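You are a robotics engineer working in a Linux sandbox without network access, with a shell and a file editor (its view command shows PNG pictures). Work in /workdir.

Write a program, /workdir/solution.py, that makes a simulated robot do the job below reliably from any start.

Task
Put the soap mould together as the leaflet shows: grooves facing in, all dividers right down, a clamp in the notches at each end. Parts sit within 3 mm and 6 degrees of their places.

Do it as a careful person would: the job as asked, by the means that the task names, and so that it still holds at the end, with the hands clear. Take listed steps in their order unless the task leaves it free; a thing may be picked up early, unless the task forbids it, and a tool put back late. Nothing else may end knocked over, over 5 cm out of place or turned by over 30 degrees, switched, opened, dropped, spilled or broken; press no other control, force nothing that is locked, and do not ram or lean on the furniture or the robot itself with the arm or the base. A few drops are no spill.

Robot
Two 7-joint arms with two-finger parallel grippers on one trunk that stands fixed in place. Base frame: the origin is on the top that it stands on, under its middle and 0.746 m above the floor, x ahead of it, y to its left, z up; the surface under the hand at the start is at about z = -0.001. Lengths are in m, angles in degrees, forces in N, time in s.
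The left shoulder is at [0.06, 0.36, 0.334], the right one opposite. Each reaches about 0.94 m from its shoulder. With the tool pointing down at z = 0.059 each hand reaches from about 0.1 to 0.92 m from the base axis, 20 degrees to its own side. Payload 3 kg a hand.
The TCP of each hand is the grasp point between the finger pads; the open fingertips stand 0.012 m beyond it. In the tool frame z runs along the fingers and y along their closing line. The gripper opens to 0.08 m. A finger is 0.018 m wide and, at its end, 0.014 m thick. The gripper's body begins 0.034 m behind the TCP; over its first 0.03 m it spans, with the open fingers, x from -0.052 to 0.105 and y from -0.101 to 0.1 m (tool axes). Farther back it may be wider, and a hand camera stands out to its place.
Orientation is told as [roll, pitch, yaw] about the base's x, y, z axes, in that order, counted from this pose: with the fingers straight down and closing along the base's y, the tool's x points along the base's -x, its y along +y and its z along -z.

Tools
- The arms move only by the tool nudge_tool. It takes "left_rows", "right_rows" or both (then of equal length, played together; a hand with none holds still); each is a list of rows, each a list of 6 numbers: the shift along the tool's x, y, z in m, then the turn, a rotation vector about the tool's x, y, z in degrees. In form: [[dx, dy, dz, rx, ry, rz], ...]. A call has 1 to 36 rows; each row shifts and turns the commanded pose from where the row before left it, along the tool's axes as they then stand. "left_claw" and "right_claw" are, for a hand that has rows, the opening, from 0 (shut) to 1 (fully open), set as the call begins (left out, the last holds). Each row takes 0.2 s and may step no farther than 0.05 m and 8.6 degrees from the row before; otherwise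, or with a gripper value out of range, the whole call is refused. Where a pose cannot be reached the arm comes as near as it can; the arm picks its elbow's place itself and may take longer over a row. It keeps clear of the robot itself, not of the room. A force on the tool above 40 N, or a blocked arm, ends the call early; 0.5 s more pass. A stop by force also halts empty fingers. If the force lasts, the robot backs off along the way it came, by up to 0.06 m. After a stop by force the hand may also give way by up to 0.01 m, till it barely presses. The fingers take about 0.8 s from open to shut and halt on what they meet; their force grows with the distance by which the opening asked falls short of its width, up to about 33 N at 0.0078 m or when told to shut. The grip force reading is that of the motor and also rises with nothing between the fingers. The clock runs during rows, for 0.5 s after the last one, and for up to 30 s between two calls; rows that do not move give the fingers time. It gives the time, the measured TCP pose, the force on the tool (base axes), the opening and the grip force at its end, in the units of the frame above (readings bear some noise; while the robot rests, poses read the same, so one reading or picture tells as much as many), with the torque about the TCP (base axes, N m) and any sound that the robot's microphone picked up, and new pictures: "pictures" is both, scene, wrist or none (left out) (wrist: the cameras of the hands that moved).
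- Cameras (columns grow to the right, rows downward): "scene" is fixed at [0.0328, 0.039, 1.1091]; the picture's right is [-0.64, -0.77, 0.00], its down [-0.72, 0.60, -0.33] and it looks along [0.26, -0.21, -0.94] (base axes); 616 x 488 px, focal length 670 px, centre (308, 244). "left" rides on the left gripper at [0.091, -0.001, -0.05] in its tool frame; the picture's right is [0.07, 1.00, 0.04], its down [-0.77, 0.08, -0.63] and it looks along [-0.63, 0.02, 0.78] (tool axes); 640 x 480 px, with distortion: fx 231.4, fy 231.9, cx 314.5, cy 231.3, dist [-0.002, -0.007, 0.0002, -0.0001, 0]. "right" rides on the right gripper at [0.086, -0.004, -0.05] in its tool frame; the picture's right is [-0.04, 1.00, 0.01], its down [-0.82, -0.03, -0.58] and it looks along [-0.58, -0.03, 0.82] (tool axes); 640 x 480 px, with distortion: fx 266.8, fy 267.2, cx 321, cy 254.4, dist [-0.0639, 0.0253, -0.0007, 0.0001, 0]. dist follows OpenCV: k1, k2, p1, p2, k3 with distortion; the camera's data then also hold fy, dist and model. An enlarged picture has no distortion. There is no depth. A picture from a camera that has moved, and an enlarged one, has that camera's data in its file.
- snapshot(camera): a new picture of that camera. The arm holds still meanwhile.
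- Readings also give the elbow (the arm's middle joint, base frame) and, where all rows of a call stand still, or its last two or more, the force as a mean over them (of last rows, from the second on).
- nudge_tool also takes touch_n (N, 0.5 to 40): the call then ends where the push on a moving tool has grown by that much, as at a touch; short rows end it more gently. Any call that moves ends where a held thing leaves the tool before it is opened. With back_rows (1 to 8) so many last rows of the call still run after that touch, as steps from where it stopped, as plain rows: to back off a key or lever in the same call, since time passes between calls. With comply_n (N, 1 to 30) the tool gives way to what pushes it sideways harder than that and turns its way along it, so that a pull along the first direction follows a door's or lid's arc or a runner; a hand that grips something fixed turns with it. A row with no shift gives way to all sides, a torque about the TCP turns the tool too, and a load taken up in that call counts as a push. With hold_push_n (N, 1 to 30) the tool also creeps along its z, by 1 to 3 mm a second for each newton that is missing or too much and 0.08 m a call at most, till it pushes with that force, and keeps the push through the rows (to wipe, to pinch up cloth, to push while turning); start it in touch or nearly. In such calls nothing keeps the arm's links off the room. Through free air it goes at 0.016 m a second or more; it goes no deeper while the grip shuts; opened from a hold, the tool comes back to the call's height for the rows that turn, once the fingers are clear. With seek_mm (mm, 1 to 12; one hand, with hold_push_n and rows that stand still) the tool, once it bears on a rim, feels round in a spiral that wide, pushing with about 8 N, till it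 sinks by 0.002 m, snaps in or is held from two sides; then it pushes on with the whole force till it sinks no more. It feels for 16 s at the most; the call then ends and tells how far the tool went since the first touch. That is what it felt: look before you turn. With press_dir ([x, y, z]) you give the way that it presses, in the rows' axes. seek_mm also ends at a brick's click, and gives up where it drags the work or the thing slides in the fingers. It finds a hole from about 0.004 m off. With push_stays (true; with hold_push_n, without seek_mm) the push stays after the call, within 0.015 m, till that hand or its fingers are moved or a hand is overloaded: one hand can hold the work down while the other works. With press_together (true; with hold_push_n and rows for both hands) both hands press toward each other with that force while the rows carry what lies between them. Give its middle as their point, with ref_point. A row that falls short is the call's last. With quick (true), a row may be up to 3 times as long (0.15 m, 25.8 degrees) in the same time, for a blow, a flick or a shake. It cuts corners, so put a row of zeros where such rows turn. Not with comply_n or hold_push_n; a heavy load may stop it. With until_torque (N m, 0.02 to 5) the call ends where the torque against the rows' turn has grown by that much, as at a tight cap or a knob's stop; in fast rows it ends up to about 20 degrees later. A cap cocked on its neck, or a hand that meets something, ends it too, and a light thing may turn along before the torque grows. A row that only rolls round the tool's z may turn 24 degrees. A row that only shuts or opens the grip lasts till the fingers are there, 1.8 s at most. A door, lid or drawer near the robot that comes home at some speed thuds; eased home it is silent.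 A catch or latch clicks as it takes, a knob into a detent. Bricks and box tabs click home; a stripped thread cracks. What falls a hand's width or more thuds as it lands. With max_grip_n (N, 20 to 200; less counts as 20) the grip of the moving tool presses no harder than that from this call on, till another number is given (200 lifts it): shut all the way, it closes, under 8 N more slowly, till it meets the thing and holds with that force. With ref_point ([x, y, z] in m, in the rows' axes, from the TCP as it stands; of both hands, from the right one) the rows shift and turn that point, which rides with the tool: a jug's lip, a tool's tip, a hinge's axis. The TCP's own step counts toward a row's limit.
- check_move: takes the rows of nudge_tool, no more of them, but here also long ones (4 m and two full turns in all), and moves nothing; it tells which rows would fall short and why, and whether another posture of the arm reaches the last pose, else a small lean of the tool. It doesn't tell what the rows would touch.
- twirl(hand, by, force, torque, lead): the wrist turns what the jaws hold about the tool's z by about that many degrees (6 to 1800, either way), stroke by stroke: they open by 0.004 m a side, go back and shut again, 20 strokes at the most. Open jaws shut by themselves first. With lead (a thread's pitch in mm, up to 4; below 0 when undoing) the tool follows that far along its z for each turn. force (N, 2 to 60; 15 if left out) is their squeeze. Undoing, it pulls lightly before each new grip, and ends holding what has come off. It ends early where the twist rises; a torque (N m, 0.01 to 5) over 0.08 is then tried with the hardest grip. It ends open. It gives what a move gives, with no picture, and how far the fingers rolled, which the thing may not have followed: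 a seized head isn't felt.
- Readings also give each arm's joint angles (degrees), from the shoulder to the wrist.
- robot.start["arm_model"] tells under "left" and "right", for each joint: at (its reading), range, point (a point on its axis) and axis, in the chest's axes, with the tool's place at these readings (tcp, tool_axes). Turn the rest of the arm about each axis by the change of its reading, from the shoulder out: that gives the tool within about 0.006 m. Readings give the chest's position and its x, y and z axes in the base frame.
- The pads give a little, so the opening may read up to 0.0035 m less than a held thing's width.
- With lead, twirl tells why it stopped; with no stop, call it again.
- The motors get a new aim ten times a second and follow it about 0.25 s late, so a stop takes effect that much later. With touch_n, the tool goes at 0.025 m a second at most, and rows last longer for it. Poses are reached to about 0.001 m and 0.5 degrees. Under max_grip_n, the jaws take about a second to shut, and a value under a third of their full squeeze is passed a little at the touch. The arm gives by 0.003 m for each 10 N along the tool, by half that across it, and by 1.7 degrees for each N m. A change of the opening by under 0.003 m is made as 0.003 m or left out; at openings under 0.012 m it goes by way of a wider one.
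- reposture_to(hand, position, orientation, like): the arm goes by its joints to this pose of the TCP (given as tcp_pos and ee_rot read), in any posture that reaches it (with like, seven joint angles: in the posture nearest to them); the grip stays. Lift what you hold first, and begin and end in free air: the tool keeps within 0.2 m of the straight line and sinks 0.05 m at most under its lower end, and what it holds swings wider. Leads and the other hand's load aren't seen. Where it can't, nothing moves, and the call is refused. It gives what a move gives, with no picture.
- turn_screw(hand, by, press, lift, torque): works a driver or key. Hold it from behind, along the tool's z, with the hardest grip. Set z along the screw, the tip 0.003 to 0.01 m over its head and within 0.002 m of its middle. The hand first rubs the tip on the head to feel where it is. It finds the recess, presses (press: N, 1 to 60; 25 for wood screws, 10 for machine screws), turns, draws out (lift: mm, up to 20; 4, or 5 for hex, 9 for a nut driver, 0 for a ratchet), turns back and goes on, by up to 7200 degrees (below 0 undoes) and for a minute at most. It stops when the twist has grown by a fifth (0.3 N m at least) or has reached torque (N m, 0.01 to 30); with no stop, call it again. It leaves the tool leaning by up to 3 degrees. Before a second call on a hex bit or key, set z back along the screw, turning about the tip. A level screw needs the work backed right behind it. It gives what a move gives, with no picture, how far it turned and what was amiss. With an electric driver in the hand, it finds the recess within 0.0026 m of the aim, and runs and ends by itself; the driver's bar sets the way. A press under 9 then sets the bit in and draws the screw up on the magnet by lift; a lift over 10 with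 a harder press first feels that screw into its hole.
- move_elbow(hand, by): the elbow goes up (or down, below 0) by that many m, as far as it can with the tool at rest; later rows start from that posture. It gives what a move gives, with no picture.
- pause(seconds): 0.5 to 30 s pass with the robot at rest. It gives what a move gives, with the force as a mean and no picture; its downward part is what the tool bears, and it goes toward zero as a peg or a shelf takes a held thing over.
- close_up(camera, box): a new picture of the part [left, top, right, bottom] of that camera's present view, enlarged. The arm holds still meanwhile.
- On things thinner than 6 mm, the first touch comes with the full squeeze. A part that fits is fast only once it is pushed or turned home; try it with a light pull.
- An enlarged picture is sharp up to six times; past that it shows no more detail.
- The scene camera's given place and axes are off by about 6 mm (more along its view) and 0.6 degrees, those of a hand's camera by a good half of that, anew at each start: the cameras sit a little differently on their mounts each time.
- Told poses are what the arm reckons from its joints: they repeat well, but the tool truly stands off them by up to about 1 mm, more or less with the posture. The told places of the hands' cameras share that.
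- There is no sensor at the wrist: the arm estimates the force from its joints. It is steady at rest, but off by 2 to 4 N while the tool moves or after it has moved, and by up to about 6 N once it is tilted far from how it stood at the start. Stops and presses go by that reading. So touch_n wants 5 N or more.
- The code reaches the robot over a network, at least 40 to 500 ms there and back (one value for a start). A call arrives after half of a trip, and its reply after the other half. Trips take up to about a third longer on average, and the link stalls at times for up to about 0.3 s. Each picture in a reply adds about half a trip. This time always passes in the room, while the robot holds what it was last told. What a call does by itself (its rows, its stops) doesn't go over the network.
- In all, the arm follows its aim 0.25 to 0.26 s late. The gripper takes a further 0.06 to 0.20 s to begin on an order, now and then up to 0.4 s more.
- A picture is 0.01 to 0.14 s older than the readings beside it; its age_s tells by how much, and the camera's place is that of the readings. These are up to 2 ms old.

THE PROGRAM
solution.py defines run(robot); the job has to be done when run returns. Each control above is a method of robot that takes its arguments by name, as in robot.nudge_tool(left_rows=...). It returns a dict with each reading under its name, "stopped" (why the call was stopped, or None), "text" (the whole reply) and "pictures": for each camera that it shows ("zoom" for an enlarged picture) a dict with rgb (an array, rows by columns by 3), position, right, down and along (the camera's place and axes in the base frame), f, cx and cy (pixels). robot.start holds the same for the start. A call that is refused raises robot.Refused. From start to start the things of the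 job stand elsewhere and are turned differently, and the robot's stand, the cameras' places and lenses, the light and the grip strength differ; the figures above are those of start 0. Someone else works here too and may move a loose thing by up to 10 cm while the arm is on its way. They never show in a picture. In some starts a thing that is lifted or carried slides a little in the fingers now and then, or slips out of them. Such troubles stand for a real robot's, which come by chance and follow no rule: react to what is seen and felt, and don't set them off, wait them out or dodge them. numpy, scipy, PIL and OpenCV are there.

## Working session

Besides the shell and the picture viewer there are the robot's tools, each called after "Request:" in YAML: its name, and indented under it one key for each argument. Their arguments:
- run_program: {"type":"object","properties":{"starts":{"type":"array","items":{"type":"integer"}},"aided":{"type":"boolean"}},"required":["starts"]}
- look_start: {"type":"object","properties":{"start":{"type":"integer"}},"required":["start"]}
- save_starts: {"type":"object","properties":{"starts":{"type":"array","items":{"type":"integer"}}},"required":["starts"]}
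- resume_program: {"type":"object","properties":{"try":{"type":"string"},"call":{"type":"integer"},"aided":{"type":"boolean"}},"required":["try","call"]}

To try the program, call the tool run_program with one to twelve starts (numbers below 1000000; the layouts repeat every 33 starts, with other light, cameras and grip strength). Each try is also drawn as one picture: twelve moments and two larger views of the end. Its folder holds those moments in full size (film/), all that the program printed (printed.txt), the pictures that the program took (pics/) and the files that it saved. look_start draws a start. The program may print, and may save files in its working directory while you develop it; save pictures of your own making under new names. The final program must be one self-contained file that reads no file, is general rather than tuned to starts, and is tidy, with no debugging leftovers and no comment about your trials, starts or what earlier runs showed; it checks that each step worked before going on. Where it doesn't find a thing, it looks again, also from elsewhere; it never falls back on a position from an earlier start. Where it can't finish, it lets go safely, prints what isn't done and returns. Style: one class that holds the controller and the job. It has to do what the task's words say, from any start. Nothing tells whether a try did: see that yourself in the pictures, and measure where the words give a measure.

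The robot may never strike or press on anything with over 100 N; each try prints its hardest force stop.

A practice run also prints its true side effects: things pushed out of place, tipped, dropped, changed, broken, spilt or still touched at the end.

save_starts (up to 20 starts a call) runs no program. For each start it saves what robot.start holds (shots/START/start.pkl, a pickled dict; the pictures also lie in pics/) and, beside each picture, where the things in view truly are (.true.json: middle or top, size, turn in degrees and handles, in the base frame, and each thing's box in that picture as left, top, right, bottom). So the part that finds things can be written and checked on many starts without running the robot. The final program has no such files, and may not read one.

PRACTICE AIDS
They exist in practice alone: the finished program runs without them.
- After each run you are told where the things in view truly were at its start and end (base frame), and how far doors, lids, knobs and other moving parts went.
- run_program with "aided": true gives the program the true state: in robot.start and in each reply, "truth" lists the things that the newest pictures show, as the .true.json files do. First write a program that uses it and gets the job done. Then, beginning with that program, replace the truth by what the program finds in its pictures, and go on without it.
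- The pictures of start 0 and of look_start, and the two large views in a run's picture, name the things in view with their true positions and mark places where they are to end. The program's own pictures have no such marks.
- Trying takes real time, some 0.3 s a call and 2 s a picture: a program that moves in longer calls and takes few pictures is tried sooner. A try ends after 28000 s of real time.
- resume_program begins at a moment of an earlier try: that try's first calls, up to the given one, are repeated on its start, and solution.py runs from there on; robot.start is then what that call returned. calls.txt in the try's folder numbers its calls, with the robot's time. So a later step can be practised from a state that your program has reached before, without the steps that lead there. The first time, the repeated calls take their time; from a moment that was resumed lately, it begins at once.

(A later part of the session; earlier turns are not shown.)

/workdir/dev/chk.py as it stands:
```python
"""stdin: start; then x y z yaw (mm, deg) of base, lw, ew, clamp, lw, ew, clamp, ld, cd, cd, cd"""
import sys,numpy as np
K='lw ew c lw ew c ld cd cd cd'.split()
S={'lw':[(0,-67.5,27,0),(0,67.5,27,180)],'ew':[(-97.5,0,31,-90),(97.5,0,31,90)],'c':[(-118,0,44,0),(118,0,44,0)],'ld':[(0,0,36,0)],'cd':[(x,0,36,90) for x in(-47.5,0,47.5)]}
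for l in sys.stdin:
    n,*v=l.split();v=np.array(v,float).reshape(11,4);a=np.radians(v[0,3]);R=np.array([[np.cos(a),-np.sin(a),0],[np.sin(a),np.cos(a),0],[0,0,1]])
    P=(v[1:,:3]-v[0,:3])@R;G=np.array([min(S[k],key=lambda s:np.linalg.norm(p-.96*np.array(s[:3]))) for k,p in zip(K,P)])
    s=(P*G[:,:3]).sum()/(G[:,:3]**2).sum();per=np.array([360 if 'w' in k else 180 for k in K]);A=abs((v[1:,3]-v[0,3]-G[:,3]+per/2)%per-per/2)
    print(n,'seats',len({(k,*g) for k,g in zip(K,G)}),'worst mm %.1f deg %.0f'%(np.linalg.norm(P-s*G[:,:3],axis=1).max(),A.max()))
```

Request:
run_program:
  starts: [2027,2028,2029,2030]

```text
start 2027: the program ran to its end; ended at 735 s after 566 calls; force stops 0; side effects: none; picture: runs/070_start2027/film.png
truly, at the start (base frame, m): soap mould base middle [0.321, 0.052, 0.015], turned -79.0 degrees; long wall middle [0.316, 0.332, 0.029], turned 95.0 degrees; end wall middle [0.332, -0.115, 0.025], turned 8.0 degrees; mould clamp middle [0.36, -0.305, 0.018], turned 110.0 degrees; long wall middle [0.247, 0.337, 0.029], turned -82.0 degrees; end wall middle [0.337, -0.152, 0.025], turned -172.0 degrees; mould clamp middle [0.38, -0.374, 0.013], turned -45.0 degrees; long divider middle [0.347, 0.342, 0.029], turned -82.0 degrees; cross divider middle [0.342, -0.186, 0.029], turned 8.0 degrees; cross divider middle [0.347, -0.219, 0.029], turned 8.0 degrees; cross divider middle [0.352, -0.252, 0.029], turned 8.0 degrees; mould leaflet middle [0.564, 0.092, 0.128], turned -82.0 degrees; carboy pump middle [0.942, 0.109, 0.257], slid to -0.0 (shut 0.0, open 0.03); mould parts board middle [0.335, 0.059, 0.006], turned -82.0 degrees
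truly, at the end (base frame, m): soap mould base middle [0.321, 0.052, 0.015], turned -79.0 degrees; long wall middle [0.259, 0.04, 0.04], turned -79.0 degrees; end wall middle [0.339, -0.037, 0.043], turned 11.0 degrees; mould clamp middle [0.342, -0.055, 0.055], turned -79.0 degrees; long wall middle [0.382, 0.064, 0.04], turned 101.0 degrees; end wall middle [0.304, 0.141, 0.043], turned -169.0 degrees; mould clamp middle [0.3, 0.159, 0.055], turned -79.0 degrees; long divider middle [0.321, 0.052, 0.048], turned -79.0 degrees; cross divider middle [0.33, 0.009, 0.048], turned 11.0 degrees; cross divider middle [0.321, 0.052, 0.048], turned -169.0 degrees; cross divider middle [0.313, 0.095, 0.048], turned 11.0 degrees
truly, parts that move: carboy pump slides from 0 (shut) to 30 (open) mm: -0 at the start, -0 to -0 on the way, -0 at the end
The mould is put together.

start 2028: the program ran to its end; ended at 839 s after 593 calls; force stops 0; side effects: none; picture: runs/070_start2028/film.png
truly, at the start (base frame, m): soap mould base middle [0.306, -0.025, 0.018], turned -82.0 degrees; long wall middle [0.27, 0.276, 0.032], turned -81.0 degrees; end wall middle [0.313, -0.181, 0.029], turned 9.0 degrees; mould clamp middle [0.355, -0.347, 0.022], turned 107.0 degrees; long wall middle [0.225, 0.269, 0.032], turned -81.0 degrees; end wall middle [0.318, -0.217, 0.029], turned -171.0 degrees; mould clamp middle [0.287, -0.441, 0.017], turned 103.0 degrees; long divider middle [0.32, 0.274, 0.033], turned -81.0 degrees; cross divider middle [0.324, -0.252, 0.033], turned 9.0 degrees; cross divider middle [0.329, -0.284, 0.033], turned 9.0 degrees; cross divider middle [0.334, -0.317, 0.033], turned 9.0 degrees; mould leaflet middle [0.549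, 0.014, 0.132], turned -80.0 degrees; mould parts board middle [0.314, -0.007, 0.01], turned -81.0 degrees; carboy pump middle [0.946, 0.032, 0.261], slid to -0.0 (shut 0.0, open 0.03)
truly, at the end (base frame, m): soap mould base middle [0.306, -0.025, 0.018], turned -82.0 degrees; long wall middle [0.368, -0.016, 0.043], turned 98.0 degrees; end wall middle [0.319, -0.114, 0.047], turned 8.0 degrees; mould clamp middle [0.321, -0.133, 0.059], turned 98.0 degrees; long wall middle [0.245, -0.034, 0.043], turned -82.0 degrees; end wall middle [0.293, 0.065, 0.047], turned -172.0 degrees; mould clamp middle [0.292, 0.083, 0.059], turned -82.0 degrees; long divider middle [0.306, -0.025, 0.052], turned -82.0 degrees; cross divider middle [0.3, 0.018, 0.052], turned 8.0 degrees; cross divider middle [0.312, -0.068, 0.052], turned 8.0 degrees; cross divider middle [0.306, -0.025, 0.052], turned -172.0 degrees
truly, parts that move: carboy pump slides from 0 (shut) to 30 (open) mm: -0 at the start, -0 to -0 on the way, -0 at the end; lantern button slides from 0 (shut) to 5 (open) mm: -0 at the start, -0 to -0 on the way, -0 at the end
Mishap: the clamp is not where it was
The mould is put together.

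start 2029: the program ran to its end; ended at 959 s after 597 calls; force stops 0; side effects: none; picture: runs/070_start2029/film.png
truly, at the start (base frame, m): soap mould base middle [0.292, -0.034, 0.015], turned -171.0 degrees; long wall middle [0.271, 0.291, 0.031], turned 98.0 degrees; end wall middle [0.312, -0.2, 0.027], turned 8.0 degrees; mould clamp middle [0.352, -0.387, 0.02], turned 92.0 degrees; long wall middle [0.221, 0.284, 0.031], turned -82.0 degrees; end wall middle [0.318, -0.239, 0.027], turned -172.0 degrees; mould clamp middle [0.355, -0.495, 0.015], turned -115.0 degrees; long divider middle [0.328, 0.29, 0.032], turned -82.0 degrees; cross divider middle [0.323, -0.276, 0.032], turned 8.0 degrees; cross divider middle [0.328, -0.311, 0.032], turned 8.0 degrees; cross divider middle [0.333, -0.347, 0.032], turned 8.0 degrees; mould leaflet middle [0.544, 0.02, 0.128], turned -82.0 degrees; carboy pump middle [0.925, 0.03, 0.257], slid to -0.0 (shut 0.0, open 0.03); mould parts board middle [0.315, -0.014, 0.007], turned -82.0 degrees
truly, at the end (base frame, m): soap mould base middle [0.292, -0.034, 0.015], turned -171.0 degrees; long wall middle [0.281, 0.032, 0.042], turned -171.0 degrees; end wall middle [0.196, -0.05, 0.045], turned -81.0 degrees; mould clamp middle [0.407, -0.015, 0.06], turned 10.0 degrees; long wall middle [0.303, -0.1, 0.042], turned 9.0 degrees; end wall middle [0.387, -0.019, 0.047], turned 99.0 degrees; mould clamp middle [0.176, -0.053, 0.058], turned 10.0 degrees; long divider middle [0.292, -0.034, 0.051], turned 9.0 degrees; cross divider middle [0.292, -0.034, 0.051], turned 99.0 degrees; cross divider middle [0.245, -0.042, 0.05], turned -81.0 degrees; cross divider middle [0.338, -0.027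, 0.051], turned 99.0 degrees
truly, parts that move: carboy pump slides from 0 (shut) to 30 (open) mm: -0 at the start, -0 to -0 on the way, -0 at the end
Mishap: the cross divider has slipped out of the fingers
The mould is put together.

start 2030: the program ran to its end; ended at 749 s after 578 calls; force stops 0; side effects: none; picture: runs/070_start2030/film.png
truly, at the start (base frame, m): soap mould base middle [0.329, -0.094, 0.013], turned -78.0 degrees; long wall middle [0.282, 0.207, 0.028], turned 102.0 degrees; end wall middle [0.352, -0.275, 0.024], turned 13.0 degrees; mould clamp middle [0.409, -0.471, 0.017], turned -61.0 degrees; long wall middle [0.235, 0.197, 0.028], turned -78.0 degrees; end wall middle [0.367, -0.312, 0.024], turned -168.0 degrees; mould clamp middle [0.416, -0.585, 0.007], turned 96.0 degrees; long divider middle [0.338, 0.21, 0.029], turned -68.0 degrees; cross divider middle [0.374, -0.347, 0.029], turned 12.0 degrees; cross divider middle [0.382, -0.382, 0.029], turned 12.0 degrees; cross divider middle [0.39, -0.416, 0.029], turned 12.0 degrees; mould leaflet middle [0.574, -0.04, 0.125], turned -78.0 degrees; mould parts board middle [0.348, -0.09, 0.004], turned -78.0 degrees; carboy pump middle [0.969, 0.002, 0.255], slid to -0.0 (shut 0.0, open 0.03)
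truly, at the end (base frame, m): soap mould base middle [0.329, -0.094, 0.013], turned -78.0 degrees; long wall middle [0.393, -0.08, 0.04], turned 102.0 degrees; end wall middle [0.349, -0.189, 0.044], turned 13.0 degrees; mould clamp middle [0.353, -0.208, 0.057], turned -78.0 degrees; long wall middle [0.264, -0.109, 0.04], turned -78.0 degrees; end wall middle [0.308, -0.002, 0.044], turned -167.0 degrees; mould clamp middle [0.303, 0.018, 0.057], turned 103.0 degrees; long divider middle [0.329, -0.095, 0.049], turned -78.0 degrees; cross divider middle [0.338, -0.14, 0.049], turned 13.0 degrees; cross divider middle [0.318, -0.05, 0.049], turned 13.0 degrees; cross divider middle [0.328, -0.095, 0.049], turned 13.0 degrees
truly, parts that move: carboy pump slides from 0 (shut) to 30 (open) mm: -0 at the start, -0 to -0 on the way, -0 at the end
Mishap: the cross divider has slipped out of the fingers
The mould is put together.
```

```bash
cd /workdir && cat > /tmp/d69.txt <<'EOF'
2022 278 -93 13 -37 238 -147 40 -37 354 -153 44 53 185 -23 57 -38 319 -41 40 143 201 -36 44 -127 371 -165 57 142 278 -94 49 -37 278 -94 49 53 240 -66 49 53 315 -123 49 53
2023 313 119 10 -90 376 118 36 90 312 27 39 0 312 9 51 90 250 119 36 -90 313 210 39 179 314 229 51 -90 313 119 44 -90 312 74 44 180 313 163 44 0 312 119 44 180
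2024 300 127 17 -97 366 119 43 83 288 32 47 -7 285 12 60 -97 234 136 43 -97 312 223 47 173 315 243 60 83 300 127 52 83 306 174 52 -7 300 128 52 173 294 81 52 -7
2025 301 94 13 -91 238 96 38 -91 298 4 42 -1 298 -15 54 -91 364 93 38 89 303 185 42 179 303 204 54 -91 300 95 46 -91 301 94 46 179 302 139 46 179 299 51 46 -1
2026 266 17 9 -5 271 79 34 175 356 9 39 85 374 7 51 175 261 -45 34 -5 176 24 37 -95 157 27 49 175 266 17 42 175 266 16 42 85 223 20 42 -95 309 13 43 85
2027 321 52 15 -79 259 40 40 -79 339 -37 43 11 342 -55 55 -79 382 64 40 101 304 141 43 -169 300 159 55 -79 321 52 48 -79 330 9 48 11 321 52 48 -169 313 95 48 11
2028 306 -25 18 -82 368 -16 43 98 319 -114 47 8 321 -133 59 98 245 -34 43 -82 293 65 47 -172 292 83 59 -82 306 -25 52 -82 300 18 52 8 312 -68 52 8 306 -25 52 -172
2029 292 -34 15 -171 281 32 42 -171 196 -50 45 -81 407 -15 60 10 303 -100 42 9 387 -19 47 99 176 -53 58 10 292 -34 51 9 292 -34 51 99 245 -42 50 -81 338 -27 51 99
2030 329 -94 13 -78 393 -80 40 102 349 -189 44 13 353 -208 57 -78 264 -109 40 -78 308 -2 44 -167 303 18 57 103 329 -95 49 -78 338 -140 49 13 318 -50 49 13 328 -95 49 13
EOF
cat /tmp/d6[5-9].txt | python3 dev/chk.py | sort -k6 -n | tail -4; cat /tmp/d6[5-9].txt | python3 dev/chk.py | awk '{print $3}' | sort | uniq -c; python3 dev/chk.py < /tmp/d69.txt
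echo; for d in runs/06[5-9]_start* runs/070_start*; do n=$(grep -c Mishap $d/printed.txt); s=$(grep -c 'slipped' $d/printed.txt); [ $n -gt 0 ] && echo "$d mishaps $n slips $s"; done
cat runs/06[5-9]_start*/printed.txt runs/070_start*/printed.txt | sort | uniq -c
md5sum solution.py dev/solution_v8.py; grep -nE 'open\(|imwrite|pickle|truth|DS\.|dbg|start [0-9]|trial' solution.py; grep -n 'print(' solution.py; tail -75 solution.py
```

```text
2022 seats 10 worst mm 2.2 deg 1
1999 seats 10 worst mm 2.3 deg 0
2002 seats 10 worst mm 2.4 deg 0
2030 seats 10 worst mm 2.5 deg 1
     33 10
2022 seats 10 worst mm 2.2 deg 1
2023 seats 10 worst mm 1.3 deg 1
2024 seats 10 worst mm 1.1 deg 0
2025 seats 10 worst mm 1.7 deg 0
2026 seats 10 worst mm 1.6 deg 0
2027 seats 10 worst mm 1.2 deg 0
2028 seats 10 worst mm 1.2 deg 0
2029 seats 10 worst mm 1.6 deg 1
2030 seats 10 worst mm 2.5 deg 1

runs/065_start1998 mishaps 3 slips 3
runs/065_start2002 mishaps 3 slips 1
runs/066_start2005 mishaps 2 slips 2
runs/066_start2007 mishaps 1 slips 1
runs/067_start2010 mishaps 2 slips 0
runs/067_start2012 mishaps 1 slips 1
runs/068_start2019 mishaps 2 slips 0
runs/068_start2020 mishaps 1 slips 0
runs/068_start2021 mishaps 4 slips 0
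runs/069_start2022 mishaps 1 slips 0
runs/069_start2023 mishaps 2 slips 1
runs/069_start2025 mishaps 1 slips 0
runs/070_start2028 mishaps 1 slips 0
runs/070_start2029 mishaps 1 slips 1
runs/070_start2030 mishaps 1 slips 1
      1 Mishap: no clamp is to be found
      1 Mishap: no hand could take the clamp as it lay
      2 Mishap: the clamp has slipped out of the fingers
      2 Mishap: the clamp is not where it was
      2 Mishap: the cross divider has slipped out of the fingers
      3 Mishap: the cross divider is not where it was
      2 Mishap: the end wall has slipped out of the fingers
      1 Mishap: the fingers missed the clamp
      1 Mishap: the fingers missed the cross divider
      4 Mishap: the long divider has slipped out of the fingers
      1 Mishap: the long divider is not where it was
      1 Mishap: the long wall has slipped out of the fingers
      5 Mishap: the right hand doesn't get to the clamp
     33 The mould is put together.
364ce9dda5477bc2a658c50dbee8f930  solution.py
364ce9dda5477bc2a658c50dbee8f930  dev/solution_v8.py
1769:                print("Mishap:", mishap)
1779:                print("Mishap:", mishap)
1781:        print("Not done: " + ", ".join(left) if left else "The mould is put together.")
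    def deliver(self, hand, seats):
        """Puts the held part in; where that is hard or keeps failing, passes it on, or sets it down to grip it anew."""
        part = self.held[hand]
        part.attempts += 1
        plan = part.attempts <= 3 and self.plan_seat(hand, part, inv(part.local), seats)
        if part.attempts <= 5 and self.hand_over(hand, seats, plan.cost if plan else np.inf):
            return
        if not plan:
            self.set_aside(hand)
            raise RuntimeError(f"the {part.kind} can't be brought to its place as it was held")
        self.insert(hand, plan)

    def on_base(self, part):
        spots = carry(where(part), grid(np.linspace(-1, 1, 9), [0], (-1, 1)) * self.shapes[part.kind].half)
        return (abs(carry(inv(where(self.base)), spots)) < self.shapes["base"].half)[:, :2].all(1).any()

    def set_aside(self, hand):
        """Sets the held part down on a free spot beside the mould."""
        part = self.held[hand]
        half, grip, board = self.shapes[part.kind].half, inv(part.local), self.table + BOARD_THICKNESS
        roll = np.degrees(np.arctan2(*-grip[1:3, 2]))
        spots = grid((-0.3, -0.22, -0.14, -0.05), (-0.42, -0.35, -0.28, 0.28, 0.35, 0.42), range(0, 360, 90))
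        places = np.array([self.bench @ pose(x, y, board + half[2], roll, 0, yaw) for x, y, yaw in spots])
        feet = carry(pose(z=-half[2]) @ places, grid(np.linspace(-1, 1, 9), [0], [0]) * half)
        boxes = [(where(thing), self.shapes[thing.kind].half) for thing in self.things if thing is not part]
        room = np.min([box_distance(feet, *box) for box in boxes + self.snags], (0, 2))
        options = []
        for tool, free in zip(places @ grip, room):
            reach = free > 0.01 and self.reach(hand, tool, 0.1)
            if reach:
                options.append((reach.cost - min(free, 0.08) / 0.004, reach.high))
        if not any(self.try_travel(hand, over) for _, over in sorted(options, key=lambda option: option[0])[:5]):
            self.retire(hand)
        self.glide(hand, pose(z=self.table - self.corners(part)[:, 2].min()) @ self.told(hand), step=0.004, touch_n=7)
        self.leads.append(where(part)[:3, 3])
        self.let_go(hand)

    def assemble(self):
        """Works through the leaflet until a last look shows it all done."""
        while self.undone():
            while self.undone():
                self.steps += 1
                if self.steps > MOST_STEPS:
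                    return
                self.advance(self.undone()[0])
            self.review(self.corners(self.base))

    def work(self):
        for _ in range(MOST_MISHAPS):
            try:
                if self.seats:
                    self.recover()
                else:
                    self.survey()
                    self.lay_out_seats()
                self.assemble()
                break
            except (RuntimeError, np.linalg.LinAlgError, self.robot.Refused) as mishap:
                print("Mishap:", mishap)
                for each in self.at_work:
                    each.failures += 1
        for hand in HANDS:
            try:
                if self.held[hand]:
                    self.set_aside(hand)
                self.rise(hand, 0.18)
                self.retire(hand)
            except (RuntimeError, self.robot.Refused) as mishap:
                print("Mishap:", mishap)
        left = self.undone(np.inf)
        print("Not done: " + ", ".join(left) if left else "The mould is put together.")


def run(robot):
    MouldAssembler(robot).work()
```

View /workdir/runs/070_start2030/film.png

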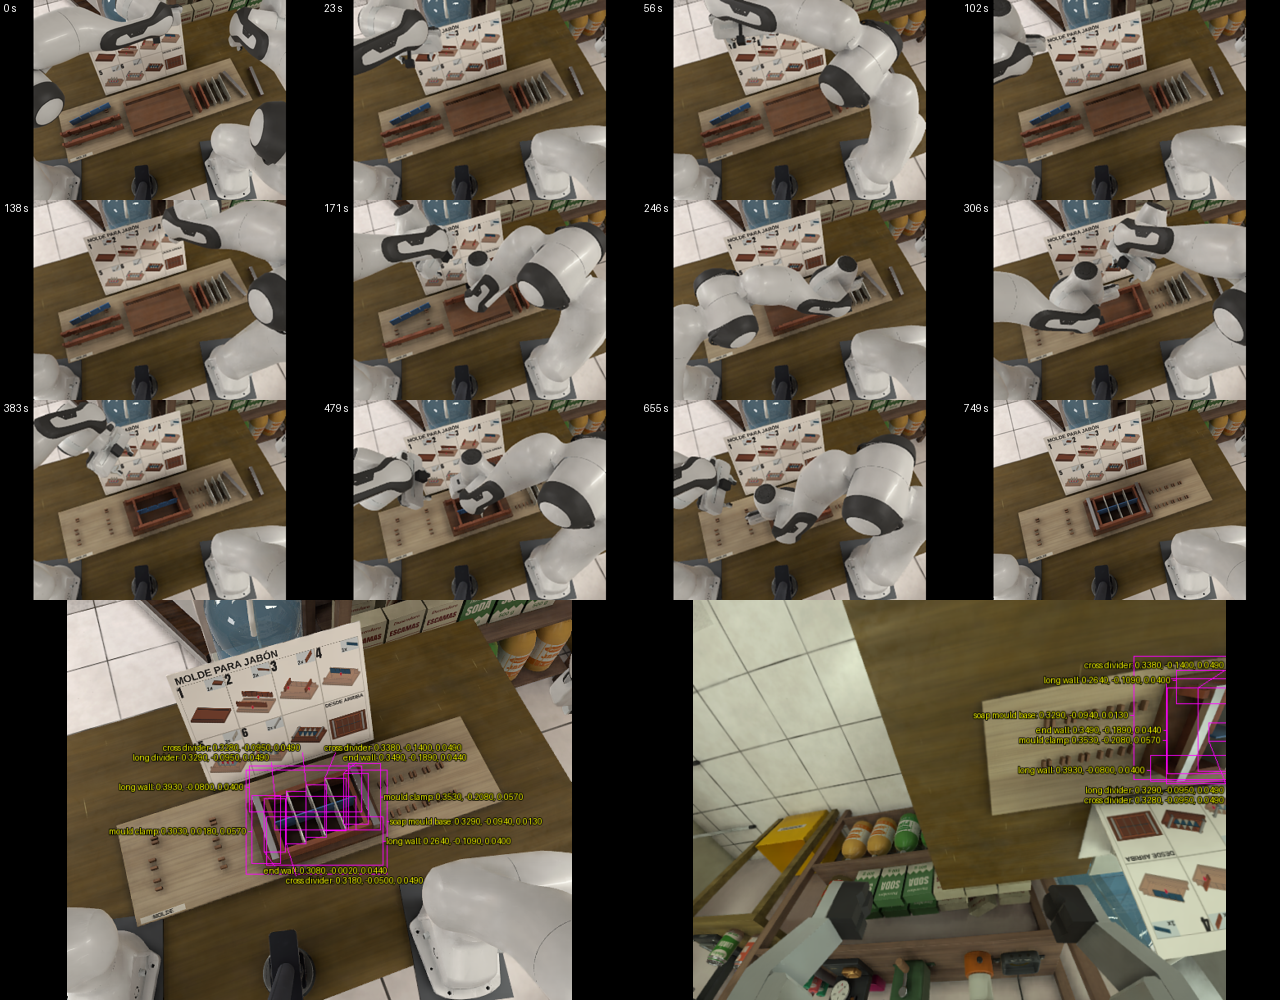

